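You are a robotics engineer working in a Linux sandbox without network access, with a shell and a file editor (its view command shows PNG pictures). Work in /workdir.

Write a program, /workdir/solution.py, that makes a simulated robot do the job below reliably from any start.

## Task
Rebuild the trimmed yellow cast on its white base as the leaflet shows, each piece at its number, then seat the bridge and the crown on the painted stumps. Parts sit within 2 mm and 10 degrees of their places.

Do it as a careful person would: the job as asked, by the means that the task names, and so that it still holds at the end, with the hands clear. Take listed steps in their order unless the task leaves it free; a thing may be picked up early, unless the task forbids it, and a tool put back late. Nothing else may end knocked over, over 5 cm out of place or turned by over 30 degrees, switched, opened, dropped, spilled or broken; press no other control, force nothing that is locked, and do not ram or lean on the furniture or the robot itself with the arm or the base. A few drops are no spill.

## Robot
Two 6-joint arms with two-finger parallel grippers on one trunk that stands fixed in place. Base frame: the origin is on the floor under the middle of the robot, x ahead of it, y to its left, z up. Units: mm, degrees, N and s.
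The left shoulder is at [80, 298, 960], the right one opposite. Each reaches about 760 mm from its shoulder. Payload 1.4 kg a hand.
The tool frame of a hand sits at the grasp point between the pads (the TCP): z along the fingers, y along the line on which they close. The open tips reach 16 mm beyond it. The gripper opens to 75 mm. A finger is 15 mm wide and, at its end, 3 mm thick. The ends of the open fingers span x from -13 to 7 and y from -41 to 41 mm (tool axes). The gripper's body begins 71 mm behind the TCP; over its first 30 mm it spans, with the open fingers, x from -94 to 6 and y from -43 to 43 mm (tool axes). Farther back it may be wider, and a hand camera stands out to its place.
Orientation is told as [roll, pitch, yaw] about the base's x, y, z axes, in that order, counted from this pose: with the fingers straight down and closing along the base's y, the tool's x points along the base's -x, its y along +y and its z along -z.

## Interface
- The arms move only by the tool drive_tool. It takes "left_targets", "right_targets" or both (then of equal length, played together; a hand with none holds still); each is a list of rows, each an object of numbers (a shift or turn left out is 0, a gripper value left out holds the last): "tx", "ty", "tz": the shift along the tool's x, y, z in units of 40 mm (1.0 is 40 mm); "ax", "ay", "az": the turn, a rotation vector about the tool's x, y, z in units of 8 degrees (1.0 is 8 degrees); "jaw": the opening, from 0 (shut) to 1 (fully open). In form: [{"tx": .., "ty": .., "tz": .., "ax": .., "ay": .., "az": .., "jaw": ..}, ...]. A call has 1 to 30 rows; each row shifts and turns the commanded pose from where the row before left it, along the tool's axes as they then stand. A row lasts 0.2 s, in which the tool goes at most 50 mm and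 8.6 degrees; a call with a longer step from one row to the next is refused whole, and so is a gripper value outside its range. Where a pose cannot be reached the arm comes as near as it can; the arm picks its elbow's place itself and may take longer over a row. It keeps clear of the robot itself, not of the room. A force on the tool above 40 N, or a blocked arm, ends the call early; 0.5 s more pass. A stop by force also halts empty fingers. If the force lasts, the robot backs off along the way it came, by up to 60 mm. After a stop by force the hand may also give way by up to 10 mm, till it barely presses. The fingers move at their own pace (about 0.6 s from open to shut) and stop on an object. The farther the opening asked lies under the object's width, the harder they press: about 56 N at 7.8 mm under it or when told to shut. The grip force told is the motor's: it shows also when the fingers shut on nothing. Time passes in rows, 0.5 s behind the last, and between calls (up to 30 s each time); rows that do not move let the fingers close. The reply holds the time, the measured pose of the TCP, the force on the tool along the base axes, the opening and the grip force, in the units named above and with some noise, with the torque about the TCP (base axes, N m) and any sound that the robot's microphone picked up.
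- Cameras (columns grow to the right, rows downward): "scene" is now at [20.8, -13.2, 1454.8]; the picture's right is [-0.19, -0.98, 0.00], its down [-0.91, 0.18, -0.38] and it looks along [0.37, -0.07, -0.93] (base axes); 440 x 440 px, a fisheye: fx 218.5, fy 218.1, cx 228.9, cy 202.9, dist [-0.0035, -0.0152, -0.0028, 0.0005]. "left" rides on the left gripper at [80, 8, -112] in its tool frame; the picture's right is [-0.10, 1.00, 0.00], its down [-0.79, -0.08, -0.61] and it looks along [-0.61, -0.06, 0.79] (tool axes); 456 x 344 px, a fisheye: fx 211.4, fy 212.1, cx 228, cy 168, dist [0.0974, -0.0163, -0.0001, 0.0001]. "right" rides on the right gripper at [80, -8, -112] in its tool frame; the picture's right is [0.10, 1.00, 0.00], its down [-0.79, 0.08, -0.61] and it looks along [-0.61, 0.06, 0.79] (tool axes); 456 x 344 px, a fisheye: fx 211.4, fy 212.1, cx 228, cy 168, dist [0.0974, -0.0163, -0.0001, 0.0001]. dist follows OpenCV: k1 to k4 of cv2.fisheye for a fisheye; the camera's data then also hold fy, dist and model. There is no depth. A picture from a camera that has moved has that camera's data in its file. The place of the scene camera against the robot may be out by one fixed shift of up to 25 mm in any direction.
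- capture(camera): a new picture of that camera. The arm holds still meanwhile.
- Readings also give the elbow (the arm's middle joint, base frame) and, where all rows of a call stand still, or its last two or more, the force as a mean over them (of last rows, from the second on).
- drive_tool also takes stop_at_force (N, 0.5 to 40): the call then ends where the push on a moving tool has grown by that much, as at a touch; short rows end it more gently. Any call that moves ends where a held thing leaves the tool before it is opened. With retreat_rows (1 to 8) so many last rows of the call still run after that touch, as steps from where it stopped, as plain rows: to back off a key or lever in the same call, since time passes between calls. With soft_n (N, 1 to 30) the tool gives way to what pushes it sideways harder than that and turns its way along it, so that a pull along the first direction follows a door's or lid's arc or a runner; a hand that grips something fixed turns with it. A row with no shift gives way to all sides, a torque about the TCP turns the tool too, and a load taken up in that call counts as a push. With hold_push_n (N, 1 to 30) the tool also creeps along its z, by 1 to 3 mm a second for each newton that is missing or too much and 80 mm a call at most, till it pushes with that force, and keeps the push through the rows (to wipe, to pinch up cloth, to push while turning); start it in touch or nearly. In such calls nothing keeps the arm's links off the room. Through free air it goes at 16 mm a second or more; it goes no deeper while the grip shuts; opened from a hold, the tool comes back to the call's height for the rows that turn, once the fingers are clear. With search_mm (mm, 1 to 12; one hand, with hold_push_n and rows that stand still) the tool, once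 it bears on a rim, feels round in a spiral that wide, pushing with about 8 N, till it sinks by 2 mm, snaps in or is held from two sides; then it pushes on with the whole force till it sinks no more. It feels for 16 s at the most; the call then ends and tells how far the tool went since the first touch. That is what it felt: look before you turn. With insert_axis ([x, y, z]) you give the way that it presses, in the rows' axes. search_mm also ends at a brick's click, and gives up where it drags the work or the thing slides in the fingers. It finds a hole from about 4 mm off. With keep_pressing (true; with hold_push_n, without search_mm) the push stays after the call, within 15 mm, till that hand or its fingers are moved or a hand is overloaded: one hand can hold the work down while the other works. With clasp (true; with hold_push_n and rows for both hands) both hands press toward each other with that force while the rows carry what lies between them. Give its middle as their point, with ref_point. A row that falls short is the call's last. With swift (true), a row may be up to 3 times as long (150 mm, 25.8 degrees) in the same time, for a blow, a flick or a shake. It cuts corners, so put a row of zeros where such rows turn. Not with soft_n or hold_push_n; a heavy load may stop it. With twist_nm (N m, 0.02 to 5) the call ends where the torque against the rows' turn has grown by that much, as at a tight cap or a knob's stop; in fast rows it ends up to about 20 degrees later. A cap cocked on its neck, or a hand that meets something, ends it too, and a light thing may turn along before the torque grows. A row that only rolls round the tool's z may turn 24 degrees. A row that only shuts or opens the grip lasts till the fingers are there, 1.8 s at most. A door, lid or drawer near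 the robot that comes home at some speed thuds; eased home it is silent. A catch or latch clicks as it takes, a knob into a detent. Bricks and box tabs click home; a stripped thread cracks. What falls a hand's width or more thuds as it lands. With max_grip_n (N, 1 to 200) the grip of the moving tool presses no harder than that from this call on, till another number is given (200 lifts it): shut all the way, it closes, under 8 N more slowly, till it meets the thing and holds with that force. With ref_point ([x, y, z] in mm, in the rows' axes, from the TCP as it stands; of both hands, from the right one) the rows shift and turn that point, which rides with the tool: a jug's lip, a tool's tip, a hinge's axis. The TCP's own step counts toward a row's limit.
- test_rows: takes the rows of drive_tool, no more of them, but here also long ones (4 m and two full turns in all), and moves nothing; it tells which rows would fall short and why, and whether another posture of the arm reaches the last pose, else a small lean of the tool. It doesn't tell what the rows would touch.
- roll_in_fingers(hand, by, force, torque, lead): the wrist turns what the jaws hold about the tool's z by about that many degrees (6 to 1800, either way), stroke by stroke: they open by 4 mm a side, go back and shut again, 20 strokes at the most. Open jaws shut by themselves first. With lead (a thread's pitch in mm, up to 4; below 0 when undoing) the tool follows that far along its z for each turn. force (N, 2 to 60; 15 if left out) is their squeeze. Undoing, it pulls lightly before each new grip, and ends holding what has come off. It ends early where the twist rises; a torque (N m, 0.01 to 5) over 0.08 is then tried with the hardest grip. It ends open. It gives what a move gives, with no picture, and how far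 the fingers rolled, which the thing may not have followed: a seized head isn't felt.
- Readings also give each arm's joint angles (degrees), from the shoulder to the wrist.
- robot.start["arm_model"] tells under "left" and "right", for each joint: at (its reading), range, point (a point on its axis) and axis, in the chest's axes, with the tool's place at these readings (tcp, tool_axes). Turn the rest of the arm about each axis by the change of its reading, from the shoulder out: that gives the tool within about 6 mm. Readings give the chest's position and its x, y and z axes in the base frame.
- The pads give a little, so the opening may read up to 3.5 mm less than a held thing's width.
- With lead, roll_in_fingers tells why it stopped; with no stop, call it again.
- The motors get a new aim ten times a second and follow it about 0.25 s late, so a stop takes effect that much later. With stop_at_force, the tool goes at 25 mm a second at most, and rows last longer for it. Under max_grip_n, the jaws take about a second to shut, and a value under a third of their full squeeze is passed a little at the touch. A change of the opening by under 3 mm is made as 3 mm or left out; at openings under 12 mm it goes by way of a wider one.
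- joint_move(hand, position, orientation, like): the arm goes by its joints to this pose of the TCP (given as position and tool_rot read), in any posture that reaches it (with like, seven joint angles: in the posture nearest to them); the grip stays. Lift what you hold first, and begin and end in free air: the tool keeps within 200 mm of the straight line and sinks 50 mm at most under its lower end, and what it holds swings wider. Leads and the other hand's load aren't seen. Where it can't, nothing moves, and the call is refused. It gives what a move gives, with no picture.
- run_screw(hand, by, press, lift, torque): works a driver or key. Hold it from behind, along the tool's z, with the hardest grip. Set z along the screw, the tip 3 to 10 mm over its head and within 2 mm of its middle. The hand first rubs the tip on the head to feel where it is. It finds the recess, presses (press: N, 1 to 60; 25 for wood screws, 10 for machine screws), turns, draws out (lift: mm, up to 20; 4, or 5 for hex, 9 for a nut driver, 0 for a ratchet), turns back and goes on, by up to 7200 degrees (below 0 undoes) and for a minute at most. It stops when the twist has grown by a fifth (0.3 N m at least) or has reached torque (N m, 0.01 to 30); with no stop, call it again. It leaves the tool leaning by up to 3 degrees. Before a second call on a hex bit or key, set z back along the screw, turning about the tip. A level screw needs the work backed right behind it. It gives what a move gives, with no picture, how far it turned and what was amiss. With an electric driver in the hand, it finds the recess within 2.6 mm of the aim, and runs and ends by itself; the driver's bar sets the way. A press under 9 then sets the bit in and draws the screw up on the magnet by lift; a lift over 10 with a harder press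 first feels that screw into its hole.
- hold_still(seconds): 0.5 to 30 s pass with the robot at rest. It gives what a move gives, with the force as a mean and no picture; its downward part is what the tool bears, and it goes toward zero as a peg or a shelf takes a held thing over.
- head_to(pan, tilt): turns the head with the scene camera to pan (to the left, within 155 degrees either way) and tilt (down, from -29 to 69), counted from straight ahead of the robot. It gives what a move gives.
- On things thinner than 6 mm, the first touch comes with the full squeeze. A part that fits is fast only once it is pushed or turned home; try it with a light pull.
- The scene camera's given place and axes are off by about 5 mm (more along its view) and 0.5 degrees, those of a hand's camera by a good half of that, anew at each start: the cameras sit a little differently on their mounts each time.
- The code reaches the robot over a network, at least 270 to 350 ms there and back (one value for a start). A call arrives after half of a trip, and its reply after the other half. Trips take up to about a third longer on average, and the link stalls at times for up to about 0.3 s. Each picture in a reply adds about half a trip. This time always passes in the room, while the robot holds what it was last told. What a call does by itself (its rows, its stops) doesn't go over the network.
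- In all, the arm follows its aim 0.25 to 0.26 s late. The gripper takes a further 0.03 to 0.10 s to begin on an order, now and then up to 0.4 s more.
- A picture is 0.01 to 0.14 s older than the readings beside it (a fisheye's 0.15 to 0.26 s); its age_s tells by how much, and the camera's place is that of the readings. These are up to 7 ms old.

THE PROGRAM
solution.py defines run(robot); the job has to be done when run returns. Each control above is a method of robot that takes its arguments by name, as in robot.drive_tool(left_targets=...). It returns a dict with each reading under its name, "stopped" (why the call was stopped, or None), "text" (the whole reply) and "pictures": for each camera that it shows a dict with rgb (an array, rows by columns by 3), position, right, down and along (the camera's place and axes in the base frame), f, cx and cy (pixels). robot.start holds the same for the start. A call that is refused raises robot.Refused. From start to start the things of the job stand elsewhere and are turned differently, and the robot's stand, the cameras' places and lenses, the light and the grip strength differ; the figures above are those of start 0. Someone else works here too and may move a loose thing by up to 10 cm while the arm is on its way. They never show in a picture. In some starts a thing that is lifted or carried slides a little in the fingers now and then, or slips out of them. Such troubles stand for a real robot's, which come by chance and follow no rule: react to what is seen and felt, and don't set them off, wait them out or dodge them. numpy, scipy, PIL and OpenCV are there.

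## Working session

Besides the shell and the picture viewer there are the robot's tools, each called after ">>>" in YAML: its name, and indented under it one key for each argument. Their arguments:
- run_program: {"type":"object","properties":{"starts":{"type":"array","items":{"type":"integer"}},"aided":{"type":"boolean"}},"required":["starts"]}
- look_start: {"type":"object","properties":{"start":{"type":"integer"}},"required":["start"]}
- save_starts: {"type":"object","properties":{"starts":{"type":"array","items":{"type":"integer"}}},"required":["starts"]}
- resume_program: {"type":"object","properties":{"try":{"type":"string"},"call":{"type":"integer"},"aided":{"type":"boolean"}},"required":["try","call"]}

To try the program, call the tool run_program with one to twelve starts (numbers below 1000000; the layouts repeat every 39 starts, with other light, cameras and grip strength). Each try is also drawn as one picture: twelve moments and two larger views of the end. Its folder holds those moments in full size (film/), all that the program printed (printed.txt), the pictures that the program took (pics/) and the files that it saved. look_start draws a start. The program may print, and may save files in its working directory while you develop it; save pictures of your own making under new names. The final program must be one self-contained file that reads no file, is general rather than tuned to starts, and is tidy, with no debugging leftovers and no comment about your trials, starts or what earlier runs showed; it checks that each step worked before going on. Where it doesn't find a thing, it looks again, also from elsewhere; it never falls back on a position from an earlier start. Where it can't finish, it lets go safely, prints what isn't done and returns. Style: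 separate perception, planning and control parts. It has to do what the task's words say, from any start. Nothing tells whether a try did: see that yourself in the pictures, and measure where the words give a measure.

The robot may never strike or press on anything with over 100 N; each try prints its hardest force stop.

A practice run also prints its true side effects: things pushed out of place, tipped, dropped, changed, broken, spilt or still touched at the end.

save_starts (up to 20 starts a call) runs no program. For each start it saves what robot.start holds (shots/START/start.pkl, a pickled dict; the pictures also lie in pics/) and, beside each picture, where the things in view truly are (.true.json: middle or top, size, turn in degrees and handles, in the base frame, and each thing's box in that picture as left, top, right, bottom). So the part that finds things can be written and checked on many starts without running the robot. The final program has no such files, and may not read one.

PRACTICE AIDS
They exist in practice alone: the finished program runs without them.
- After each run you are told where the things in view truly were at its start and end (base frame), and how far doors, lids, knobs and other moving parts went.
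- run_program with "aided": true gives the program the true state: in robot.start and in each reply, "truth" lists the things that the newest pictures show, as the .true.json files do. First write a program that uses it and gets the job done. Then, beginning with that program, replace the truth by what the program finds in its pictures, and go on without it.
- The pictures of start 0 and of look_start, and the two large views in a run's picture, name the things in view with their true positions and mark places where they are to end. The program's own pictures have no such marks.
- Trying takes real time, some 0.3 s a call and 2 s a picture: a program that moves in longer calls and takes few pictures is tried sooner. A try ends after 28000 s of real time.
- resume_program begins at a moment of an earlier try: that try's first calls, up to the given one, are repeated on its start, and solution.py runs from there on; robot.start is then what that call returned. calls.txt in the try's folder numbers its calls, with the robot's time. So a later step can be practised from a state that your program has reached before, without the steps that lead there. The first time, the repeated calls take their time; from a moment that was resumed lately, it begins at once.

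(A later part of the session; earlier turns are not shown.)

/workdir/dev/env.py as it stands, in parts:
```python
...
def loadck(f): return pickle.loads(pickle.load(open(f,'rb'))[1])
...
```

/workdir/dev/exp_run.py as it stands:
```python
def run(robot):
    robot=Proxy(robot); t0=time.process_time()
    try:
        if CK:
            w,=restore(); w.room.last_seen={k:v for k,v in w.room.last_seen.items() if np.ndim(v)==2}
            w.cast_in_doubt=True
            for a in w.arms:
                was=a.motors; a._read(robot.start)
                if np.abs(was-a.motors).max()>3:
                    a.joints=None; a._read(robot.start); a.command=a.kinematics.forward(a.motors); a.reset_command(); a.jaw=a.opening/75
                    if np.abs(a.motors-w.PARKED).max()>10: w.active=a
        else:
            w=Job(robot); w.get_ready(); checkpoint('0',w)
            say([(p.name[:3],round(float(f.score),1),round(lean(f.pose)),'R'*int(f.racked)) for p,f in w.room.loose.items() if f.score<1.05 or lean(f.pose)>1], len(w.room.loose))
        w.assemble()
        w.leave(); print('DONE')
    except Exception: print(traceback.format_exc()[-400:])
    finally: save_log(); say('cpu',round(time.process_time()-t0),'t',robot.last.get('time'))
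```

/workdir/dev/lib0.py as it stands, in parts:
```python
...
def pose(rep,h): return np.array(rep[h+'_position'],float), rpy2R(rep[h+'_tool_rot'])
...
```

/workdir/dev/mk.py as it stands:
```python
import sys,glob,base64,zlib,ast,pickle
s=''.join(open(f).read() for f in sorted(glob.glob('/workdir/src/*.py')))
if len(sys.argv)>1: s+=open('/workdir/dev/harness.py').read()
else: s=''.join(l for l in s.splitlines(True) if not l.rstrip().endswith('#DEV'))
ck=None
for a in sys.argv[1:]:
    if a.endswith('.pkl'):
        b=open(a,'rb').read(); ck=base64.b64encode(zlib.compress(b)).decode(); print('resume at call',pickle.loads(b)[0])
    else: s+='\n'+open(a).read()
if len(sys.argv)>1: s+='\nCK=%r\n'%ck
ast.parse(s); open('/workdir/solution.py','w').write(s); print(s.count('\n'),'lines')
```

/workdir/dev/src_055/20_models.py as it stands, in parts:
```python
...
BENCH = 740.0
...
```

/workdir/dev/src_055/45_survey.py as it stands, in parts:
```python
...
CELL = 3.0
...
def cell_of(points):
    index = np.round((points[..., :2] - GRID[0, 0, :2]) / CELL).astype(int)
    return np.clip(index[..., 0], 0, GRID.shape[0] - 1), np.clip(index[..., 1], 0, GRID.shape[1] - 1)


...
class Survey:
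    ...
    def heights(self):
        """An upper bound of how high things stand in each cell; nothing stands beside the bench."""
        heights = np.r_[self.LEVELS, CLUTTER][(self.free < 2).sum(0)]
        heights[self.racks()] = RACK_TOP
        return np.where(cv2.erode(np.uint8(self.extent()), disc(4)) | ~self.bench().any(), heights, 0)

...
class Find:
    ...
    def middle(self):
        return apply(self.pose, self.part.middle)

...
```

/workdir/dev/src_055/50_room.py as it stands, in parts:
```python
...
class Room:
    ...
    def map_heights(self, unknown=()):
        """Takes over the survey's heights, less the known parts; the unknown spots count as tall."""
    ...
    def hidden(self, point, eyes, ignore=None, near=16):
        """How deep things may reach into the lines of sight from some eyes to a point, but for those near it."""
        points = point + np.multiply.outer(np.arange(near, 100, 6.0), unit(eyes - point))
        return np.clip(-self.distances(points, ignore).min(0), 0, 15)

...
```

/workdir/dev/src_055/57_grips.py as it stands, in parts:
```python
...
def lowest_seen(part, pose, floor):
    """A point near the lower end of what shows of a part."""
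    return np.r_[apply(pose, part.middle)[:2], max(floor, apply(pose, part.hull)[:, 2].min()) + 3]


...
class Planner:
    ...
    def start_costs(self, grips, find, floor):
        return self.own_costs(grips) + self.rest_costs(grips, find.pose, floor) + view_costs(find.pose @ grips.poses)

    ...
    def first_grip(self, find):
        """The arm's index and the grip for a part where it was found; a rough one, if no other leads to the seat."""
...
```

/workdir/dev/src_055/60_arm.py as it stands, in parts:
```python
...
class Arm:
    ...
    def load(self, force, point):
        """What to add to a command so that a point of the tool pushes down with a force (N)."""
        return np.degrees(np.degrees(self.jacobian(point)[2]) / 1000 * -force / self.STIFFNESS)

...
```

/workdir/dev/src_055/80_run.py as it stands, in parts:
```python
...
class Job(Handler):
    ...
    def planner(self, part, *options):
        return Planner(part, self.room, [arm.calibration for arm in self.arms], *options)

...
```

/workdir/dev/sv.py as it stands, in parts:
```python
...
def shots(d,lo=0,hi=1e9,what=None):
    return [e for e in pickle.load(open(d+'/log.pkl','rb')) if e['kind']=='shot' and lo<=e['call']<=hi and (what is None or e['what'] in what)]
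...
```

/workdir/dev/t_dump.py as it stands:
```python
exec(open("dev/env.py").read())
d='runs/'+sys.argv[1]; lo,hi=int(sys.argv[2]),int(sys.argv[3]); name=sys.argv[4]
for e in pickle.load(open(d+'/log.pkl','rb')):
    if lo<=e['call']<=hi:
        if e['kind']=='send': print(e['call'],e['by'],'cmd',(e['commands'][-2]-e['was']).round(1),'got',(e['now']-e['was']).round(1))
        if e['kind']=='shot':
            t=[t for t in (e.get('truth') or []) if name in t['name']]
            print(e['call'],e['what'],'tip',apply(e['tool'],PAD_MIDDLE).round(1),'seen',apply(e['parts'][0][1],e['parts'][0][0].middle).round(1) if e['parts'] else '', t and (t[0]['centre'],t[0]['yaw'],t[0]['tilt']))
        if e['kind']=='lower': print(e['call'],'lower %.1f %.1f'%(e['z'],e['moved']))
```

```bash
cd /workdir; cut -c1-200 runs/056_start27/say.txt; python dev/mk.py dev/exp_run.py runs/048_start28/ck_8.pkl
```

```text
763 pick crown left  tilt 6  off 3.4 tries 2 [-0.2 -1. 0.6] w 9.7 8.9 8.6 F 21.9 sc 1.06 sank [0.3 -0.2 0.1]
774 put 0 [0. 0.] 2 [0.4 -0.4 3.1 0.1 0. -0.1] 0.3
807 pick crown left  tilt -1  off 3.7 tries 3 [-0.3 -1.6 -0.2] w 10.1 9.4 9.0 F 21.3 sc 1.06 sank [-0.2 0.2 0.1]
834 in  [-0.6 -0.3 10.3] [0.3 -0.4 10.2] [3. -0.1 5.9] P[2. 0.2 3.4] P[2.9 -0.5 3.3] aim [2.5 -0.1 9.2] h 0.6 [1. -0.7 1.]
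841 check [1.1 0.3 -0.2 -0.1] 1.37
843 check [1.1 0.7 -0.7 0.1] 1.31
856 check [1. 0.3 -0.5 -0.1] 1.37
856 CK 9
864 review green -0.8 1.05
866 check [-0.5 0.4 -0.3 -0.3] 1.15
867 cpu 44 t 2005.2
resume at call 953
3196 lines
```

>>> resume_program:
  try: "048_start28"
  call: 953
  aided: true

```text
start 28: the program ran to its end; ended at 2381 s after 57 calls; force stops 0; side effects: none; picture: runs/057_start28/film.png
truly, at the start (base frame, mm): white cast base middle [443.0, -58.0, 767.0], turned 35.0 degrees; red die middle [527.0, 117.0, 754.0], turned -113.0 degrees; gap piece middle [594.0, 50.0, 751.0], turned -125.0 degrees; blue die middle [400.0, -135.0, 754.0], turned -27.0 degrees; short front piece middle [393.0, 39.0, 760.0], turned -45.0 degrees; long front piece middle [487.0, -222.0, 755.0], turned -43.0 degrees; green die middle [390.0, 115.0, 754.0], turned 3.0 degrees; molar piece middle [567.0, 0.0, 745.0], turned -168.0 degrees; porcelain bridge middle [446.0, 94.0, 766.0], turned -45.0 degrees; wooden die rack middle [392.0, 39.0, 753.0], turned -45.0 degrees
truly, at the end (base frame, mm): white cast base middle [443.0, -58.0, 767.0], turned 35.0 degrees; red die middle [414.0, -62.0, 798.0], turned -50.0 degrees; gap piece middle [422.0, -70.0, 795.0], turned -42.0 degrees; blue die middle [428.0, -75.0, 798.0], turned -33.0 degrees; short front piece middle [444.0, -80.0, 799.0], turned 0.0 degrees; long front piece middle [463.0, -64.0, 799.0], turned 81.0 degrees; green die middle [461.0, -42.0, 798.0], turned 111.0 degrees; molar piece middle [457.0, -33.0, 799.0], turned 117.0 degrees; porcelain bridge middle [421.0, -68.0, 812.0], turned -41.0 degrees; porcelain crown middle [461.0, -42.0, 812.0], turned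 111.0 degrees
DONE
```

```bash
cd /workdir && python dev/mk.py dev/exp_run.py
```

```text
3196 lines
```

>>> run_program:
  starts: [78,79,81,85,86,90,91,93]
  aided: true

```text
start 78: the program ran to its end; ended at 1353 s after 576 calls; force stops 0; side effects: none; picture: runs/058_start78/film.png
truly, at the start (base frame, mm): white cast base middle [465.0, 83.0, 767.0], turned -34.0 degrees; red die middle [543.0, 130.0, 754.0], turned -10.0 degrees; gap piece middle [518.0, 201.0, 751.0], turned -60.0 degrees; blue die middle [478.0, 254.0, 754.0], turned 89.0 degrees; short front piece middle [363.0, 137.0, 760.0], turned -41.0 degrees; long front piece middle [358.0, 9.0, 755.0], turned 125.0 degrees; green die middle [274.0, 50.0, 754.0], turned 173.0 degrees; molar piece middle [435.0, -38.0, 745.0], turned 65.0 degrees; porcelain bridge middle [412.0, 196.0, 766.0], turned -41.0 degrees; wooden die rack middle [362.0, 137.0, 753.0], turned -41.0 degrees
truly, at the end (base frame, mm): white cast base middle [466.0, 82.0, 767.0], turned -34.0 degrees; red die middle [452.0, 108.0, 798.0], turned -119.0 degrees; gap piece middle [448.0, 98.0, 795.0], turned -111.0 degrees; blue die middle [445.0, 89.0, 798.0], turned -101.0 degrees; short front piece middle [447.0, 73.0, 799.0], turned -70.0 degrees; long front piece middle [468.0, 62.0, 799.0], turned 12.0 degrees; green die middle [487.0, 71.0, 798.0], turned 42.0 degrees; molar piece middle [495.0, 78.0, 799.0], turned 51.0 degrees; porcelain bridge middle [449.0, 99.0, 812.0], turned -112.0 degrees; porcelain crown middle [487.0, 71.0, 812.0], turned 43.0 degrees
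Trouble: the base is not where it was
Trouble: the base is not where it was
Trouble: the base is not to be seen
DONE

start 79: the program ran to its end; ended at 1815 s after 802 calls; force stops 0; side effects: none; picture: runs/058_start79/film.png
truly, at the start (base frame, mm): white cast base middle [496.0, -71.0, 767.0], turned 134.0 degrees; red die middle [491.0, 61.0, 754.0], turned -30.0 degrees; blue die middle [387.0, -99.0, 754.0], turned 139.0 degrees; short front piece middle [403.0, -18.0, 760.0], turned -44.0 degrees; long front piece middle [446.0, -159.0, 755.0], turned 2.0 degrees; molar piece middle [498.0, -192.0, 745.0], turned -9.0 degrees; porcelain bridge middle [455.0, 37.0, 766.0], turned -44.0 degrees; wooden die rack middle [402.0, -19.0, 753.0], turned -44.0 degrees; cast leaflet middle [711.0, 30.0, 873.0], turned -48.0 degrees
truly, at the end (base frame, mm): white cast base middle [496.0, -71.0, 767.0], turned 134.0 degrees; red die middle [505.0, -99.0, 798.0], turned 49.0 degrees; gap piece middle [511.0, -90.0, 795.0], turned 57.0 degrees; blue die middle [516.0, -82.0, 798.0], turned 66.0 degrees; short front piece middle [517.0, -66.0, 799.0], turned 100.0 degrees; long front piece middle [499.0, -51.0, 799.0], turned 179.0 degrees; green die middle [478.0, -56.0, 798.0], turned -150.0 degrees; molar piece middle [469.0, -62.0, 799.0], turned -142.0 degrees; porcelain bridge middle [510.0, -91.0, 812.0], turned 56.0 degrees; porcelain crown middle [478.0, -56.0, 812.0], turned -150.0 degrees
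DONE

start 81: the program ran to its end; ended at 2252 s after 983 calls; force stops 0; side effects: none; picture: runs/058_start81/film.png
truly, at the start (base frame, mm): white cast base middle [523.0, -7.0, 767.0], turned -33.0 degrees; red die middle [434.0, -69.0, 754.0], turned 40.0 degrees; gap piece middle [437.0, 139.0, 751.0], turned 88.0 degrees; blue die middle [561.0, 119.0, 754.0], turned 128.0 degrees; short front piece middle [389.0, 17.0, 760.0], turned -48.0 degrees; long front piece middle [544.0, -248.0, 755.0], turned 126.0 degrees; green die middle [501.0, -160.0, 754.0], turned 145.0 degrees; porcelain bridge middle [444.0, 69.0, 766.0], turned -48.0 degrees; wooden die rack middle [388.0, 17.0, 753.0], turned -48.0 degrees; wooden die rack middle [600.0, -82.0, 753.0], turned -42.0 degrees; cast leaflet middle [726.0, 145.0, 873.0], turned -44.0 degrees
truly, at the end (base frame, mm): white cast base middle [523.0, -7.0, 767.0], turned -33.0 degrees; red die middle [508.0, 18.0, 798.0], turned -118.0 degrees; gap piece middle [505.0, 8.0, 795.0], turned -110.0 degrees; blue die middle [502.0, 0.0, 798.0], turned -100.0 degrees; short front piece middle [504.0, -17.0, 799.0], turned -69.0 degrees; long front piece middle [525.0, -28.0, 799.0], turned 13.0 degrees; green die middle [544.0, -18.0, 798.0], turned 43.0 degrees; molar piece middle [552.0, -11.0, 799.0], turned 51.0 degrees; porcelain bridge middle [505.0, 10.0, 812.0], turned -110.0 degrees
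Trouble: the right arm was stopped: stopped in row 7 (right hand): the held thing left the tool; the commanded pose is now the measured one
Trouble: the green die is not where it was
Trouble: the molar piece is not where it was
Trouble: the molar piece is not where it was
Trouble: the molar piece is not where it was
Trouble: the fingers do not hold the molar piece as meant
Trouble: the fingers do not get to the molar piece
Trouble: the fingers do not hold the molar piece as meant
DONE

start 85: the program ran to its end; ended at 1769 s after 809 calls; force stops 0; side effects: none; picture: runs/058_start85/film.png
truly, at the start (base frame, mm): white cast base middle [542.0, 2.0, 767.0], turned -66.0 degrees; red die middle [504.0, -100.0, 754.0], turned -145.0 degrees; gap piece middle [504.0, 111.0, 751.0], turned 125.0 degrees; blue die middle [454.0, -101.0, 754.0], turned -40.0 degrees; short front piece middle [415.0, 29.0, 760.0], turned -46.0 degrees; long front piece middle [482.0, -177.0, 755.0], turned 9.0 degrees; green die middle [357.0, 71.0, 754.0], turned 118.0 degrees; molar piece middle [555.0, -258.0, 745.0], turned -115.0 degrees; porcelain bridge middle [469.0, 83.0, 766.0], turned -46.0 degrees; wooden die rack middle [415.0, 29.0, 753.0], turned -46.0 degrees
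truly, at the end (base frame, mm): white cast base middle [542.0, 2.0, 767.0], turned -66.0 degrees; long front piece middle [532.0, -17.0, 799.0], turned -20.0 degrees; porcelain crown middle [554.0, -19.0, 812.0], turned 11.0 degrees
Trouble: the fingers do not hold the crown as meant
DONE

start 86: the program ran to its end; ended at 1566 s after 699 calls; force stops 0; side effects: none; picture: runs/058_start86/film.png
truly, at the start (base frame, mm): white cast base middle [527.0, 87.0, 767.0], turned -176.0 degrees; red die middle [492.0, -39.0, 754.0], turned 64.0 degrees; gap piece middle [508.0, 230.0, 751.0], turned -45.0 degrees; blue die middle [464.0, -11.0, 754.0], turned 134.0 degrees; short front piece middle [366.0, 101.0, 760.0], turned -46.0 degrees; long front piece middle [529.0, -101.0, 760.0], turned -50.0 degrees; green die middle [365.0, -14.0, 754.0], turned 104.0 degrees; molar piece middle [396.0, 21.0, 745.0], turned -159.0 degrees; porcelain bridge middle [419.0, 155.0, 766.0], turned -46.0 degrees; wooden die rack middle [365.0, 100.0, 753.0], turned -46.0 degrees; cast leaflet middle [723.0, 217.0, 873.0], turned -46.0 degrees
truly, at the end (base frame, mm): white cast base middle [527.0, 87.0, 767.0], turned -176.0 degrees; red die middle [554.0, 76.0, 798.0], turned 100.0 degrees; gap piece middle [551.0, 85.0, 795.0], turned 108.0 degrees; blue die middle [548.0, 94.0, 798.0], turned 120.0 degrees; short front piece middle [536.0, 106.0, 799.0], turned 149.0 degrees; long front piece middle [513.0, 101.0, 799.0], turned -133.0 degrees; green die middle [503.0, 82.0, 798.0], turned -100.0 degrees; molar piece middle [502.0, 72.0, 799.0], turned -94.0 degrees; porcelain bridge middle [550.0, 84.0, 812.0], turned 109.0 degrees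; porcelain crown middle [504.0, 82.0, 812.0], turned -100.0 degrees
DONE

start 90: the program ran to its end; ended at 1717 s after 778 calls; force stops 0; side effects: none; picture: runs/058_start90/film.png
truly, at the start (base frame, mm): white cast base middle [498.0, -54.0, 767.0], turned -44.0 degrees; red die middle [429.0, -92.0, 754.0], turned 80.0 degrees; gap piece middle [461.0, 85.0, 751.0], turned 51.0 degrees; blue die middle [396.0, -75.0, 754.0], turned -105.0 degrees; short front piece middle [346.0, -6.0, 760.0], turned -46.0 degrees; long front piece middle [514.0, -184.0, 760.0], turned -42.0 degrees; green die middle [381.0, -122.0, 754.0], turned 5.0 degrees; molar piece middle [609.0, -187.0, 745.0], turned -175.0 degrees; porcelain bridge middle [399.0, 48.0, 766.0], turned -46.0 degrees; wooden die rack middle [345.0, -6.0, 753.0], turned -46.0 degrees; wooden die rack middle [539.0, -157.0, 753.0], turned -42.0 degrees; bur stand middle [603.0, -271.0, 751.0], turned -45.0 degrees; cast leaflet middle [664.0, 73.0, 873.0], turned -50.0 degrees
truly, at the end (base frame, mm): white cast base middle [498.0, -54.0, 767.0], turned -43.0 degrees; blue die middle [478.0, -44.0, 798.0], turned -110.0 degrees; short front piece middle [477.0, -60.0, 799.0], turned -79.0 degrees; long front piece middle [496.0, -74.0, 799.0], turned 3.0 degrees; molar piece middle [526.0, -62.0, 799.0], turned 41.0 degrees; porcelain bridge middle [483.0, -35.0, 812.0], turned -119.0 degrees; porcelain crown middle [517.0, -68.0, 812.0], turned 34.0 degrees
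Trouble: the molar piece is not where it was
Trouble: the bridge does not go in
DONE

start 91: the program ran to its end; ended at 2476 s after 973 calls; force stops 0; side effects: none; picture: runs/058_start91/film.png
truly, at the start (base frame, mm): white cast base middle [471.0, 55.0, 767.0], turned -47.0 degrees; red die middle [340.0, 10.0, 754.0], turned 26.0 degrees; gap piece middle [457.0, 157.0, 751.0], turned -105.0 degrees; blue die middle [396.0, -28.0, 754.0], turned 83.0 degrees; short front piece middle [315.0, 129.0, 760.0], turned -49.0 degrees; long front piece middle [492.0, -212.0, 755.0], turned -9.0 degrees; green die middle [358.0, -44.0, 754.0], turned -132.0 degrees; molar piece middle [451.0, -167.0, 745.0], turned 137.0 degrees; porcelain bridge middle [371.0, 180.0, 766.0], turned -49.0 degrees; wooden die rack middle [314.0, 129.0, 753.0], turned -49.0 degrees; bur stand middle [568.0, -165.0, 751.0], turned -45.0 degrees; wooden die rack middle [491.0, -60.0, 753.0], turned -45.0 degrees
truly, at the end (base frame, mm): white cast base middle [470.0, 55.0, 767.0], turned -47.0 degrees; short front piece middle [449.0, 51.0, 799.0], turned -81.0 degrees; molar piece middle [375.0, 107.0, 745.0], turned 38.0 degrees; porcelain bridge middle [371.0, 180.0, 766.0], turned -49.0 degrees; wooden die rack middle [314.0, 129.0, 753.0], turned -49.0 degrees; wooden die rack middle [491.0, -60.0, 753.0], turned -45.0 degrees; bur stand middle [568.0, -165.0, 751.0], turned -45.0 degrees; blue drying rack middle [653.0, -80.0, 749.0], turned -45.0 degrees; cast leaflet middle [713.0, 137.0, 873.0], turned -48.0 degrees
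Trouble: the molar piece is not where it was
Trouble: the molar piece is not where it was
Trouble: the molar piece is not where it was
Trouble: the molar piece is not where it was
Trouble: the molar piece is not where it was
Trouble: the molar piece is not where it was
Trouble: the molar piece is not where it was
Trouble: the molar piece is not where it was
Trouble: the molar piece is not where it was
Trouble: the molar piece is not where it was
Trouble: the molar piece is not where it was
Trouble: the molar piece is not where it was
Trouble: the molar piece is not where it was
Trouble: the molar piece is not where it was
Trouble: the molar piece is not where it was
Trouble: the molar piece is not where it was
Trouble: the molar piece is not where it was
Trouble: the molar piece is not where it was
^
  File "solution.py", line 3006, in persist
    self.recover(trouble)
    ~~~~~~~~~~~~^^^^^^^^^
  File "solution.py", line 2981, in recover
    say(); budget() #DEV
           ~~~~~~^^
  File "solution.py", line 3173, in budget
    if len(TROUBLES)>=LIMIT: raise RuntimeError('too many troubles')
                             ^^^^^^^^^^^^^^^^^^^^^^^^^^^^^^^^^^^^^^^
RuntimeError: too many troubles

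start 93: the program ran to its end; ended at 2319 s after 997 calls; force stops 0; side effects: none; picture: runs/058_start93/film.png
truly, at the start (base frame, mm): white cast base middle [431.0, -61.0, 767.0], turned -139.0 degrees; red die middle [573.0, -24.0, 754.0], turned 59.0 degrees; blue die middle [304.0, 36.0, 754.0], turned 137.0 degrees; short front piece middle [381.0, 45.0, 760.0], turned -48.0 degrees; long front piece middle [556.0, -134.0, 760.0], turned -46.0 degrees; green die middle [386.0, -140.0, 754.0], turned 7.0 degrees; molar piece middle [500.0, 21.0, 745.0], turned -119.0 degrees; porcelain bridge middle [437.0, 97.0, 766.0], turned -48.0 degrees; wooden die rack middle [381.0, 45.0, 753.0], turned -48.0 degrees; wooden die rack middle [583.0, -109.0, 753.0], turned -46.0 degrees; bur stand middle [638.0, -236.0, 751.0], turned -45.0 degrees; black sanding drum middle [705.0, -131.0, 767.0], turned -45.0 degrees
truly, at the end (base frame, mm): white cast base middle [431.0, -61.0, 767.0], turned -138.0 degrees; red die middle [459.0, -54.0, 798.0], turned 137.0 degrees; gap piece middle [451.0, -47.0, 795.0], turned 143.0 degrees; blue die middle [443.0, -43.0, 798.0], turned 155.0 degrees; short front piece middle [426.0, -40.0, 799.0], turned -174.0 degrees; long front piece middle [411.0, -58.0, 799.0], turned -94.0 degrees; green die middle [414.0, -79.0, 798.0], turned -64.0 degrees; molar piece middle [420.0, -88.0, 799.0], turned -51.0 degrees; porcelain bridge middle [451.0, -49.0, 812.0], turned 145.0 degrees; porcelain crown middle [414.0, -79.0, 812.0], turned -64.0 degrees
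Trouble: the red die is not where it was
Trouble: the red die is not where it was
Trouble: the red die is not where it was
Trouble: the gap piece is not where it was
Trouble: the molar piece is not where it was
DONE
```

```bash
cd /workdir && python dev/t_tr.py 058_start91 430 1000 molar | cut -c1-150 | head -90
```

```text
432     true [282  17 745] t90 y72 | sight [283  19 744] l89 1.19
436 pick molar piece right tilt 7 off 1.3 tries 0 [-0.4 -0.1 -0.] w 14.0 13.8 13.1 F 21.2 sc 1.19 sank [0.1 0.1 0.4]
447 put 90 [-1. -0.] 2 [-1.2 -0.3 -1. -0.1 0.2 0.4] 0.6
453     true [368 -91 745] t90 y32 | sight [370 -89 741] l90 1.22
457     true [368 -91 745] t90 y32 | sight [369 -88 739] l89 1.23
466 pick molar piece right tilt 37 off 1.3 tries 0 [0.4 0.8 0.4] w 14.0 13.6 13.0 F 21.3 sc 1.20 sank [0.2 0.3 0.6]
476 put 90 [-1. -0.] 1 [0.5 3.4 2.8 -0. -0.1 -0.1] -0.8
482     true [399 -40 745] t90 y32 | sight [399 -36 742] l90 1.24
482 TROUBLE the molar piece is not where it was
501     exam l90 [-1. -0.] 1.24
503     exam l90 [-1. -0.] 1.25
506     exam l90 [-1. -0.] 1.23
510     true [399 -40 745] t90 y32 | sight [400 -38 742] l90 1.21
519 pick molar piece right tilt 37 off 1.9 tries 0 [0. 0.7 0.6] w 14.0 13.4 13.0 F 24.0 sc 1.24 sank [-0.1 -0.1 0.1]
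530 put 90 [-1. -0.] 2 [3.8 4.1 2.5 0.2 -0.2 0.3] -0.5
536     true [376 -86 745] t90 y32 | sight [376 -82 741] l90 1.22
540     true [376 -86 745] t90 y32 | sight [381 -89 747] l89 1.19
553 pick molar piece left tilt -46 off 5.1 tries 2 [0.3 0.9 0.2] w 14.0 13.4 13.0 F 23.8 sc 1.17 sank [0.1 -0.3 0.1]
559     true [370  86 781] t4 y59 | held [374  87 783] l1 1.18
563 put 0 [0. 0.] 1 [1.6 -1.6 4.3 0.3 -0. -0.2] -0.9
569     true [375 107 745] t90 y38 | sight [377 104 760] l0 0.85
569 TROUBLE the molar piece is not where it was
587     exam l90 [ 1.  -0.1] 1.41
590     true [375 107 745] t90 y38 | sight [377 105 744] l90 0.71
592 TROUBLE the molar piece is not where it was
611     exam l90 [ 1.  -0.1] 1.38
614     true [375 107 745] t90 y38 | sight [378 103 744] l90 0.74
619 TROUBLE the molar piece is not where it was
638     exam l90 [ 1.  -0.1] 1.43
641     true [375 107 745] t90 y38 | sight [377 104 744] l90 0.73
646 TROUBLE the molar piece is not where it was
665     exam l90 [ 1.  -0.1] 1.40
668     true [375 107 745] t90 y38 | sight [377 105 745] l90 0.72
670 TROUBLE the molar piece is not where it was
689     exam l90 [ 1.  -0.1] 1.42
692     true [375 107 745] t90 y38 | sight [378 104 744] l90 0.70
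697 TROUBLE the molar piece is not where it was
716     exam l90 [ 1.  -0.1] 1.42
719     true [375 107 745] t90 y38 | sight [379 102 743] l89 0.77
723 TROUBLE the molar piece is not where it was
742     exam l90 [ 1.  -0.1] 1.40
745     true [375 107 745] t90 y38 | sight [377 104 744] l90 0.70
751 TROUBLE the molar piece is not where it was
770     exam l90 [ 1.  -0.1] 1.41
773     true [375 107 745] t90 y38 | sight [378 103 744] l89 0.74
775 TROUBLE the molar piece is not where it was
794     exam l90 [ 1.  -0.1] 1.45
797     true [375 107 745] t90 y38 | sight [380 103 743] l90 0.73
804 TROUBLE the molar piece is not where it was
823     exam l90 [ 1.  -0.1] 1.42
826     true [375 107 745] t90 y38 | sight [379 103 744] l90 0.77
828 TROUBLE the molar piece is not where it was
847     exam l90 [ 1.  -0.1] 1.40
850     true [375 107 745] t90 y38 | sight [379 103 743] l89 0.75
855 TROUBLE the molar piece is not where it was
874     exam l90 [ 1.  -0.1] 1.45
877     true [375 107 745] t90 y38 | sight [377 104 744] l90 0.73
884 TROUBLE the molar piece is not where it was
903     exam l90 [ 1.  -0.1] 1.41
905     exam l90 [ 1.  -0.1] 1.32
908     exam l90 [ 1.  -0.1] 1.32
912     true [375 107 745] t90 y38 | sight [377 106 745] l90 0.70
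918 TROUBLE the molar piece is not where it was
937     exam l90 [ 1.  -0.1] 1.41
940     true [375 107 745] t90 y38 | sight [379 105 744] l89 0.72
946 TROUBLE the molar piece is not where it was
965     exam l90 [ 1.  -0.1] 1.42
968     true [375 107 745] t90 y38 | sight [378 102 743] l89 0.76
973 TROUBLE the molar piece is not where it was
973 cpu 324 t None
```

```bash
cd /workdir && python dev/t_tr.py 058_start81 560 1000 molar | cut -c1-150 | head -70; python dev/t_tr.py 058_start93 90 420 red | cut -c1-150 | head -40
```

```text
575     exam l90 [-1. -0.] 1.44
578     true [ 674 -177  745] t90 y124 | sight [ 683 -170  746] l89 0.46
578 TROUBLE the molar piece is not where it was
597     exam l90 [-1. -0.] 1.38
600     true [ 674 -177  745] t90 y124 | sight [ 676 -176  741] l89 1.31
614 TROUBLE the fingers do not hold the molar piece as meant
614 miss molar piece w 30.9 44.8 0.0 5.0
633     exam l90 [-1. -0.] 1.22
636     true [ 685 -166  745] t90 y132 | sight [ 689 -165  742] l90 1.20
659 TROUBLE the fingers do not get to the molar piece
664     true [ 685 -166  745] t90 y132 | sight [ 690 -164  742] l90 1.27
680 TROUBLE the fingers do not hold the molar piece as meant
680 miss molar piece w 25.5 39.1 0.0 5.0
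699     exam l90 [-1. -0.] 1.40
702     true [ 689 -160  745] t90 y118 | sight [ 692 -158  743] l89 1.02
716 pick molar piece right R tilt -42 off -0.2 tries 1 [-1.6 -1. -0.8] w 21.6 9.5 8.7 F 29.3 sc 0.71 sank [1.5 -0.1 0.9]
726 put 32 [-0.3 0.4] 1 [1.1 0.7 3.4 0.1 -0.1 -0.4] -0.8
747     exam l90 [-0. -1.] 1.40
750     true [ 461 -169  747] t90 y41 | sight [ 465 -167  740] l90 1.18
759 pick molar piece right tilt 37 off 2.4 tries 0 [-1.5 -0.2 0.6] w 9.9 9.5 9.1 F 23.3 sc 1.31 sank [0.4 0.3 -0.1]
770 put 90 [-0. -1.] 1 [3.5 1.4 -0.8 -0. -0.1 -1.4] 0.2
776     true [ 475 -167  747] t90 y-165 | sight [ 477 -164  738] l90 1.25
780     true [ 475 -167  747] t90 y-165 | sight [ 477 -167  746] l89 1.17
789 pick molar piece right tilt -45 off -1.0 tries 0 [0.1 0.2 0.7] w 9.9 9.1 9.1 F 33.9 sc 1.21 sank [0.3 0. -0.1]
796     true [ 472 -172  781] t1 y19 | held [ 474 -171  780] l0 1.10
800 put 0 [0. 0.] 1 [2.1 -0.4 1.3 0.1 -0.1 0.1] 0.4
806     true [ 474 -173  756] t0 y20 | sight [ 476 -171  753] l0 1.10
809     true [ 474 -173  756] t0 y20 | sight [ 479 -172  751] l0 1.26
820 pick molar piece right tilt -30 off -0.5 tries 1 [-0.5 -1.5 0.] w 14.0 13.7 12.9 F 20.8 sc 1.25 sank [-0.1 -0. 0.2]
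842 in [1.6 -3.1 9.1] [0.1 -0.2 5.7] P[0.3 -0.2 -1.] P[0. -0.4 -1.] aim [-0.1 0.1 9.4] h -0.4 [0.6 0.6 -2.7]
849 CK 7
849 check [-0.4 -0.9 0.5 1.1] 1.52
859     true [552 -11 799] t0 y51
870 pick bridge left tilt -31 off 2.4 tries 1 [0.1 -0.6 0.7] w 10.7 9.9 9.9 F 24.7 sc 1.10 sank [0.5 -0.3 0.5]
888 in [-0.2 -3.3 5.2] [-3.6 -0.7 1.2] P[-3.6 -0.7 1.2] P[-3.5 -0.7 1.1] aim [-1.3 -0.1 5.] h 0.4 [-1.2 1.6 -1.9]
895 CK 8
895 check [0.1 -0.6 -0.1 -0.5] 1.24
899     true [552 -11 799] t0 y51
912 pick crown right tilt -38 off 1.1 tries 2 [0.4 -0.4 -0.9] w 9.7 9.1 8.7 F 23.7 sc 0.84 sank [-0. -0.1 0.4]
922 put 0 [0. 0.] 1 [3.7 2.3 2.5 0.2 -0.1 -0.2] -0.4
934     true [552 -11 799] t0 y51
945 pick crown right tilt -23 off 0.9 tries 1 [-1.2 -0.1 -0.6] w 10.3 9.1 8.7 F 31.2 sc 1.18 sank [-0.2 -0.1 0.4]
967 in [-1. -2.6 4.8] [-1.2 0.4 0.5] P[-1.1 0.5 0.4] P[-0.9 0.2 0.4] aim [-0.7 -0.1 4.8] h -0.0 [1.5 0.2 -0.6]
974 check [1.8 -1. -0.5 -0.2] 1.31
976 CK 9
976 check [0.6 0.3 -0.9 0.3] 1.24
983 cpu 232 t 2252.2
109 CK 0
109 [('mol', 1.3, 90, '')] 9
113     true [573 -24 754] t0 y59 | sight [577 -25 753] l0 1.18
138 pick red die right tilt -30 off 3.4 tries 6 [-0.8 1.2 0.2] w 14.0 13.9 13.3 F 21.8 sc 1.25 sank [0.3 0.1 0.3]
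141     true [570 -26 772] t7 y66 | held [573 -23 771] l1 1.22
148 put 0 [0. 0.] 1 [-0.6 0.8 1.8 -0. 0.3 0.1] -0.4
154     true [ 437 -183  747] t90 y92 | sight [ 447 -178  740] l0 0.34
154 TROUBLE the red die is not where it was
172     exam l90 [ 0. -1.] 1.42
175     true [ 437 -183  747] t90 y92 | sight [ 438 -185  748] l89 1.29
184 pick red die right tilt -45 off 2.1 tries 0 [1.3 -0.7 0.5] w 9.9 9.1 8.9 F 35.6 sc 1.16 sank [-0.1 0.3 0.2]
190     true [ 454 -164  781] t2 y20 | held [ 455 -162  782] l0 0.93
194 put 0 [0. 0.] 1 [-2.6 0.5 2.1 0.1 -0.2 0.3] 0.4
200     true [ 431 -168  747] t90 y104 | sight [ 469 -156  755] l0 0.34
200 TROUBLE the red die is not where it was
219     exam l90 [ 0. -1.] 1.34
222     true [ 431 -168  747] t90 y104 | sight [ 431 -169  748] l89 1.25
233 pick red die right tilt -44 off 1.6 tries 1 [0. 0.2 0.8] w 9.9 9.1 8.9 F 35.8 sc 1.18 sank [0.2 0.1 0.1]
239     true [ 454 -163  782] t1 y20 | held [ 455 -162  783] l1 0.93
243 put 0 [0. 0.] 1 [2.3 0.1 4.6 0.1 -0.1 0.1] 0.5
249     true [ 493 -184  745] t90 y102 | sight [ 455 -164  753] l0 -0.24
249 TROUBLE the red die is not where it was
268     exam l90 [-1.  -0.1] 1.39
271     true [ 493 -184  745] t90 y102 | sight [ 493 -187  745] l90 1.10
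284 pick red die right tilt -45 off 1.9 tries 1 [-0.1 0. -0.4] w 14.0 13.5 12.9 F 23.1 sc 1.05 sank [-0.1 -0. 0.2]
290     true [ 452 -164  782] t1 y100 | held [ 452 -162  781] l0 1.17
294 put 0 [0. 0.] 1 [5.8 0.1 3.2 -0. 0.1 -0.7] 0.2
300     true [ 459 -163  754] t0 y99 | sight [ 459 -161  749] l0 1.02
303     true [ 459 -163  754] t0 y99 | sight [ 461 -164  751] l0 1.10
316 pick red die right tilt -8 off 1.0 tries 0 [-0.4 -0. -0.2] w 9.9 8.9 8.9 F 29.5 sc 1.48 sank [0.1 0. -0.2]
334 in [-0. -4.9 9.8] [-0.3 -0.3 6.] P[-0.2 -0.6 -0.2] P[-0.1 -0.7 -0.1] aim [-0.1 0.3 10.] h -0.1 [0.3 0.3 -0.1]
342 CK 1
342 check [-0.3 0.1 0.2 1.] 1.39
345     true [459 -54 798] t0 y139
356 pick gap piece left tilt -31 off 0.2 tries 1 [-0.5 0.2 0.6] w 10.9 9.3 9.3 F 26.2 sc 1.42 sank [0.1 -0. -0.3]
366 put 0 [0. 0.] 1 [-0.1 -1. 3.7 -0. -0.2 -0.1] 0.3
372     true [459 -54 798] t0 y139
372 TROUBLE the gap piece is not where it was
393     true [459 -54 798] t0 y139
402 pick gap piece right tilt 0 off 2.4 tries 0 [0. -1. -0.1] w 14.0 13.7 13.3 F 22.8 sc 1.39 sank [0.1 0. 0.]
```

```bash
cd /workdir && cat dev/sv.py; python dev/sv.py 058_start91 585 700 sight 5 45; python dev/t_dump.py 058_start91 586 620 molar | grep -v glide | cut -c1-200 | head
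```

```text
exec(open('/workdir/dev/env.py').read())
def logview(e):
    d=json.load(open('/workdir/shots/0/pics/000_left.json')); d['rgb']=cv2.imdecode(e['rgb'],1); p=Picture(d)
    p.focal,p.centre,p.distortion,p.camera,p.joints,p.opening=e['focal'],e['centre'],e['dist'],e['camera'],e['joints'],e['opening']
    return View(p,p.camera,[(fingers(e['opening']),e['tool'])])
def shots(d,lo=0,hi=1e9,what=None):
    return [e for e in pickle.load(open(d+'/log.pkl','rb')) if e['kind']=='shot' and lo<=e['call']<=hi and (what is None or e['what'] in what)]
def tile(e,size=300,half=50):
    v=logview(e); bodies=[(p.shape,T) for p,T in e['parts']]
    if e.get('cast') is not None: bodies.append((cast_shape(tuple(e['seated'])),e['cast']))
    c=v.picture.project(apply(e['parts'][0][1],e['parts'][0][0].middle)) if e['parts'] else None
    own=v.others; ims=None
    v.others=own+bodies[1:]+bodies[:1]
    return draw(v,bodies+own,size,half if c is not None else None,text='%d %s %s'%(e['call'],e['what'],' '.join('%.2f'%e[k] for k in('score','support') if k in e)),ticks=False,centre=c)
if sys.argv[0].endswith('sv.py'):
    d=glob.glob('/workdir/runs/%s*'%sys.argv[1])[0]; a=sys.argv[2:]
    E=shots(d,float(a[0]) if a else 0,float(a[1]) if len(a)>1 else 1e9,a[2].split(',') if len(a)>2 and a[2]!='-' else None)
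    n=int(a[3]) if len(a)>3 else 15
    E=[E[k] for k in np.unique(np.linspace(0,len(E)-1,n).round().astype(int))]
    sheet([tile(e,half=float(a[4]) if len(a)>4 else 50) for e in E],min(5,len(E)))
590 sight tip [376.5 109.3 772. ] seen [378.  105.2 744.6] ([375.0, 107.0, 745.0], 38.0, 90)
592 sight tip [377.5 106.2 762.8] seen [380.1 103.3 744.3] ([375.0, 107.0, 745.0], 38.0, 90)
614 sight tip [377.2 109.4 773. ] seen [378.5 103.7 744.4] ([375.0, 107.0, 745.0], 38.0, 90)
616 sight tip [378.  106.  763.1] seen [379.1 105.3 744.9] ([375.0, 107.0, 745.0], 38.0, 90)
618 lower 0.8 -0.1
619 sight tip [381.7 106.6 749.2] seen [379.3 102.7 745.1] ([375.0, 107.0, 745.0], 38.0, 90)
```

View /workdir/dev/a.png

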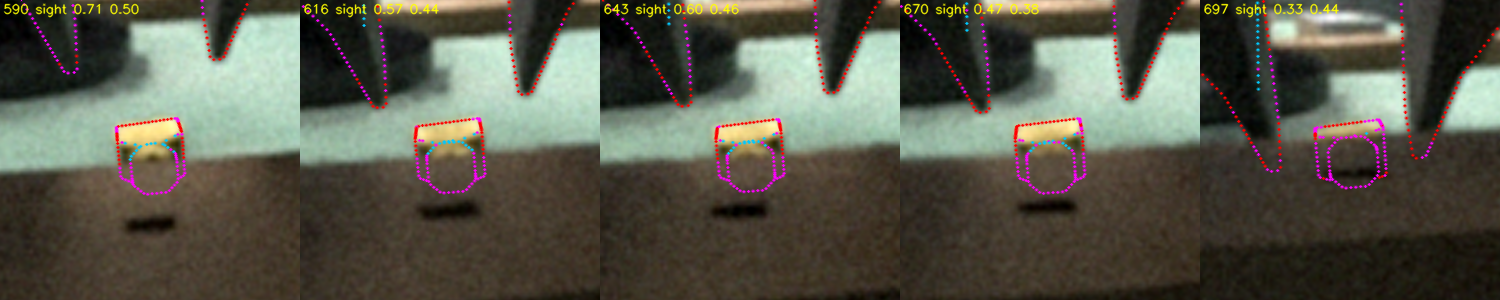

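```bash
cd /workdir && cat > dev/t_x.py <<'E'
exec(open("dev/sv.py").read().split("if sys.argv")[0])
E=[e for e in shots('runs/058_start91',560,1000,['sight']) if e['first']]
for e in E: print(e['call'],e['hand'],'tilt %.0f yaw %.0f'%(np.degrees(np.arcsin(e['tool'][2,0])),np.degrees(np.arctan2(e['tool'][1,0],e['tool'][0,0]))),e['camera'][:3,3].round(),'%.2f'%e['score'])
w,=loadck('runs/058_start91/ck_6.pkl'); f=E[-1]['guess']; P=f.part; room=w.room; room.loose[P]=f; room.map_heights()
print(f.middle,f.sure,room.base[:3,3],[(p.name,x.middle.round()) for p,x in room.loose.items()])
c=cell_of(f.middle); print(CELL); print(room.heights[c[0]-12:c[0]+13,c[1]-12:c[1]+13].astype(int))
sh=[]
for it in range(8):
    pl=w.planner(P,sh,[],0); st=pl.start_costs(pl.grips,f,BENCH); i,g=pl.first_grip(f); T=f.pose@g.poses; sh.append((i,g.poses))
    eye=(T@w.arms[i].calibration.mount)[:3,3]
    print(i,g.rough,'tilt %.0f yaw %.0f'%(np.degrees(np.arcsin(T[2,0])),np.degrees(np.arctan2(T[1,0],T[0,0]))),st.min(1).round(1),np.isfinite(st).sum(1),'hid',room.hidden(lowest_seen(P,f.pose,BENCH),eye,P))
E
python dev/t_x.py
```

```text
569 left tilt 41 yaw 60 [369.  62. 944.] 0.85
590 left tilt -45 yaw 130 [293. 228. 800.] 0.71
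614 left tilt -45 yaw 130 [295. 228. 802.] 0.74
641 left tilt -45 yaw 131 [292. 228. 802.] 0.73
668 left tilt -45 yaw 130 [292. 228. 801.] 0.72
692 left tilt -45 yaw 130 [294. 229. 801.] 0.70
719 left tilt -45 yaw 131 [293. 226. 802.] 0.77
745 left tilt -45 yaw 131 [292. 229. 802.] 0.70
773 left tilt -45 yaw 131 [294. 228. 801.] 0.74
797 left tilt -45 yaw 129 [295. 231. 801.] 0.73
826 left tilt -45 yaw 131 [294. 227. 803.] 0.77
850 left tilt -45 yaw 131 [294. 227. 801.] 0.75
877 left tilt -45 yaw 131 [292. 227. 801.] 0.73
912 left tilt -45 yaw 132 [287. 226. 800.] 0.70
940 left tilt -45 yaw 131 [291. 227. 799.] 0.72
968 left tilt -45 yaw 131 [293. 226. 803.] 0.76
[378.65 105.97 744.59] True [473.6   56.38 794.  ] [('molar piece', array([379., 106., 745.])), ('crown', array([521., -33., 766.])), ('bridge', array([373., 180., 766.]))]
3.0
[[ 0  0  0  0  0  0  0  0  0  0  0  0  0  0  0  0  0  0 14 14 14 14 14 14 14]
 [ 0  0  0  0  0  0  0  0  0  0  0  0  0  0  0  0  0  0  0 14 14 14 14 14 14]
 [ 0  0  0  0  0  0  0  0  0  0  0  0  0  0  0  0  0  0  0  0 14 14 14 14 14]
 [ 0  0  0  0  0  0  0  0  0  0  0  0  0  0  0  0  0  0  0  0  0 14 14 14 14]
 [ 0  0  0  0  0  0  0  0  0  0  0  0  0  0  0  0  0  0  0  0  0  0 14 14 14]
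 [ 0  0  0  0  0  0  0  0  0  0  0  0  0  0  0  0  0  0  0  0  0  0  0 14 14]
 [ 0  0  0  0  0  0  0  0  0  0  0  0  0  0  0  0  0  0  0  0  0  0  0  0 14]
 [ 0  0  0  0  0  0  0  0  0  0  0  0  0  0  0  0  0  0  0  0  0  0  0  0  0]
 [ 0  0  0  0  0  0  0  0  0  0  0  0  0  0  0  0  0  0  0  0  0  0  0  0  0]
 [ 0  0  0  0  0  0  0  0  0  0  0  0  0  0  0  0  0  0  0  0  0  0  0  0  0]
 [ 0  0  0  0  0  0  0  0  0  0  0  0  0  0  0  0  0  0  0  0  0  0  0  0  0]
 [ 0  0  0  0  0  0  0  0  0  0  0  0  0  0  0  0  0  0  0  0  0  0  0  0  0]
 [ 0  0  0  0  0  0  0  0  0  0  0  0  0  0  0  0  0  0  0  0  0  0  0  0  0]
 [ 0  0  0  0  0  0  0  0  0  0  0  0  0  0  0  0  0  0  0  0  0  0  0  0  0]
 [ 0  0  0  0  0  0  0  0  0  0  0  0  0  0  0  0  0  0  0  0  0  0  0  0  0]
 [ 0  0  0  0  0  0  0  0  0  0  0  0  0  0  0  0  0  0  0  0  0  0  0  0  0]
 [ 0  0  0  0  0  0  0  0  0  0  0  0  0  0  0  0  0  0  0  0  0  0  0  0  0]
 [ 0  0  0  0  0  0  0  0  0  0  0  0  0  0  0  0  0  0  0  0  0  0  0  0  0]
 [ 0  0  0  0  0  0  0  0  0  0  0  0  0  0  0  0  0  0  0  0  0  0  0  0  0]
 [ 0  0  0  0  0  0  0  0  0  0  0  0  0  0  0  0  0  0  0  0  0  0  0  0  0]
 [ 0  0  0  0  0  0  0  0  0  0  0  0  0  0  0  0  0  0  0  0  0  0  0  0  0]
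 [ 0  0  0  0  0  0  0  0  0  0  0  0  0  0  0  0  0  0  0  0  0  0  0  0  0]
 [ 0  0  0  0  0  0  0  0  0  0  0  0  0  0  0  0  0  0  0  0  0  0  0  0  0]
 [ 0  0  0  0  0  0  0  0  0  0  0  0  0  0  0  0  0  0  0  0  0  0  0  0  0]
 [ 0  0  0  0  0  0  0  0  0  0  0  0  0  0  0  0  0  0  0  0  0  0  0  0  0]]
0 False tilt -45 yaw 131 [0.4 9.5] [55  8] hid 2.735236285641804
0 False tilt -45 yaw 131 [0.6 9.5] [55  8] hid 2.735236285641804
0 False tilt -45 yaw 131 [0.8 9.5] [55  8] hid 2.735236285641804
0 False tilt -45 yaw 131 [1.  9.5] [55  8] hid 2.735236285641804
0 False tilt -45 yaw 131 [1.2 9.5] [55  8] hid 2.735236285641804
0 False tilt -45 yaw 131 [1.4 9.5] [55  8] hid 2.735236285641804
0 False tilt -45 yaw 131 [1.7 9.5] [55  8] hid 2.735236285641804
0 False tilt -45 yaw 131 [1.9 9.5] [55  8] hid 2.735236285641804
```

```bash
cd /workdir && grep -n -B3 -A3 "^[0-9]*$" runs/058_start78/say.txt | cut -c1-150 | head -30; python dev/sv.py 058_start78 0 1000 lost 5 60; cat > dev/t_x.py <<'E'
exec(open("dev/env.py").read())
L=pickle.load(open('runs/058_start78/log.pkl','rb'))
print([(e['call'],round(e['support'],2),round(e['evidence'])) for e in L if e['kind']=='base'])
E
python dev/t_x.py
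```

```text
31-432 in  [3.7 -3.5 11.8] [0.2 0.8 8.6] P[1. 0.2 1.9] P[0.1 0.6 1.5] aim [0.9 -0.1 11.6] h -0.0 [-0.3 1.1 -2.]
32-440 check [-0.5 -0. 0.3 0.7] 1.41
33-440 CK 7
34:442
35-470 pick bridge left  tilt 1  off 1.6 tries 3 [-0. 0. -0.9] w 10.3 10.3 9.7 F 22.2 sc 1.16 sank [-0.3 0.1 0.2]
36-494 in  [-0.6 -4. 6.3] [0.3 -0.7 5.6] [-0.7 -0.6 2.1] P[-0.1 -0. 1.] P[-0.2 -0. 0.9] aim [-0.7 0.1 5.9] h -0.4 [1. 1. -0.6]
37-501 check [0.1 -0.3 0.7 0.] 1.19
--
40-541 in  [-0.3 -3.4 5.1] [-1.4 0.6 1.9] P[-1.1 0.1 1.1] P[-1.2 0.7 0.6] aim [-0.9 0.1 4.7] h 0.2 [0.8 0.1 0.6]
41-549 check [0.8 0.1 0.2 0.1] 1.23
42-549 CK 9
43:551
44:567
45-576 cpu 178 t 1352.8
[(143, np.float64(0.95), 105), (145, np.float64(0.95), 99), (147, np.float64(0.99), 103), (149, np.float64(0.99), 105), (151, np.float64(0.98), 103), (153, np.float64(0.98), 103), (178, np.float64(0.91), 153), (180, np.float64(0.87), 156), (182, np.float64(0.88), 149), (184, np.float64(0.85), 148), (186, np.float64(0.91), 152), (188, np.float64(0.89), 156), (190, np.float64(0.89), 155), (216, np.float64(0.95), 103), (218, np.float64(0.93), 168), (220, np.float64(0.95), 140), (222, np.float64(0.95), 155), (224, np.float64(0.97), 161), (226, np.float64(0.96), 172), (228, np.float64(0.93), 167), (230, np.float64(0.88), 160), (232, np.float64(0.89), 162), (265, np.float64(0.86), 141), (267, np.float64(0.85), 153), (269, np.float64(0.84), 150), (271, np.float64(0.83), 150), (273, np.float64(0.84), 144), (275, np.float64(0.85), 146), (277, np.float64(0.86), 150), (303, np.float64(0.71), 126), (305, np.float64(0.69), 113), (307, np.float64(0.61), 95), (309, np.float64(0.62), 92), (311, np.float64(0.61), 86), (313, np.float64(0.59), 84), (315, np.float64(0.62), 87), (341, np.float64(0.82), 107), (343, np.float64(0.79), 104), (345,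 np.float64(0.8), 113), (347, np.float64(0.77), 104), (349, np.float64(0.8), 117), (351, np.float64(0.79), 119), (353, np.float64(0.81), 121), (416, np.float64(0.74), 92), (418, np.float64(0.8), 98), (420, np.float64(0.71), 85), (422, np.float64(0.75), 94), (424, np.float64(0.73), 85), (426, np.float64(0.72), 85), (428, np.float64(0.68), 91), (430, np.float64(0.68), 86), (432, np.float64(0.72), 90), (476, np.float64(0.75), 136), (478, np.float64(0.73), 119), (480, np.float64(0.75), 136), (482, np.float64(0.74), 128), (484, np.float64(0.78), 136), (486, np.float64(0.73), 125), (488, np.float64(0.77), 132), (490, np.float64(0.7), 123), (492, np.float64(0.71), 128), (494, np.float64(0.72), 130), (529, np.float64(0.7), 150), (531, np.float64(0.65), 147), (533, np.float64(0.64), 133), (535, np.float64(0.65), 133), (537, np.float64(0.65), 131), (539, np.float64(0.62), 125), (541, np.float64(0.6), 122)]Traceback (most recent call last):
  File "/workdir/dev/sv.py", line 19, in <module>
    E=[E[k] for k in np.unique(np.linspace(0,len(E)-1,n).round().astype(int))]
       ~^^^
IndexError: list index out of range
```

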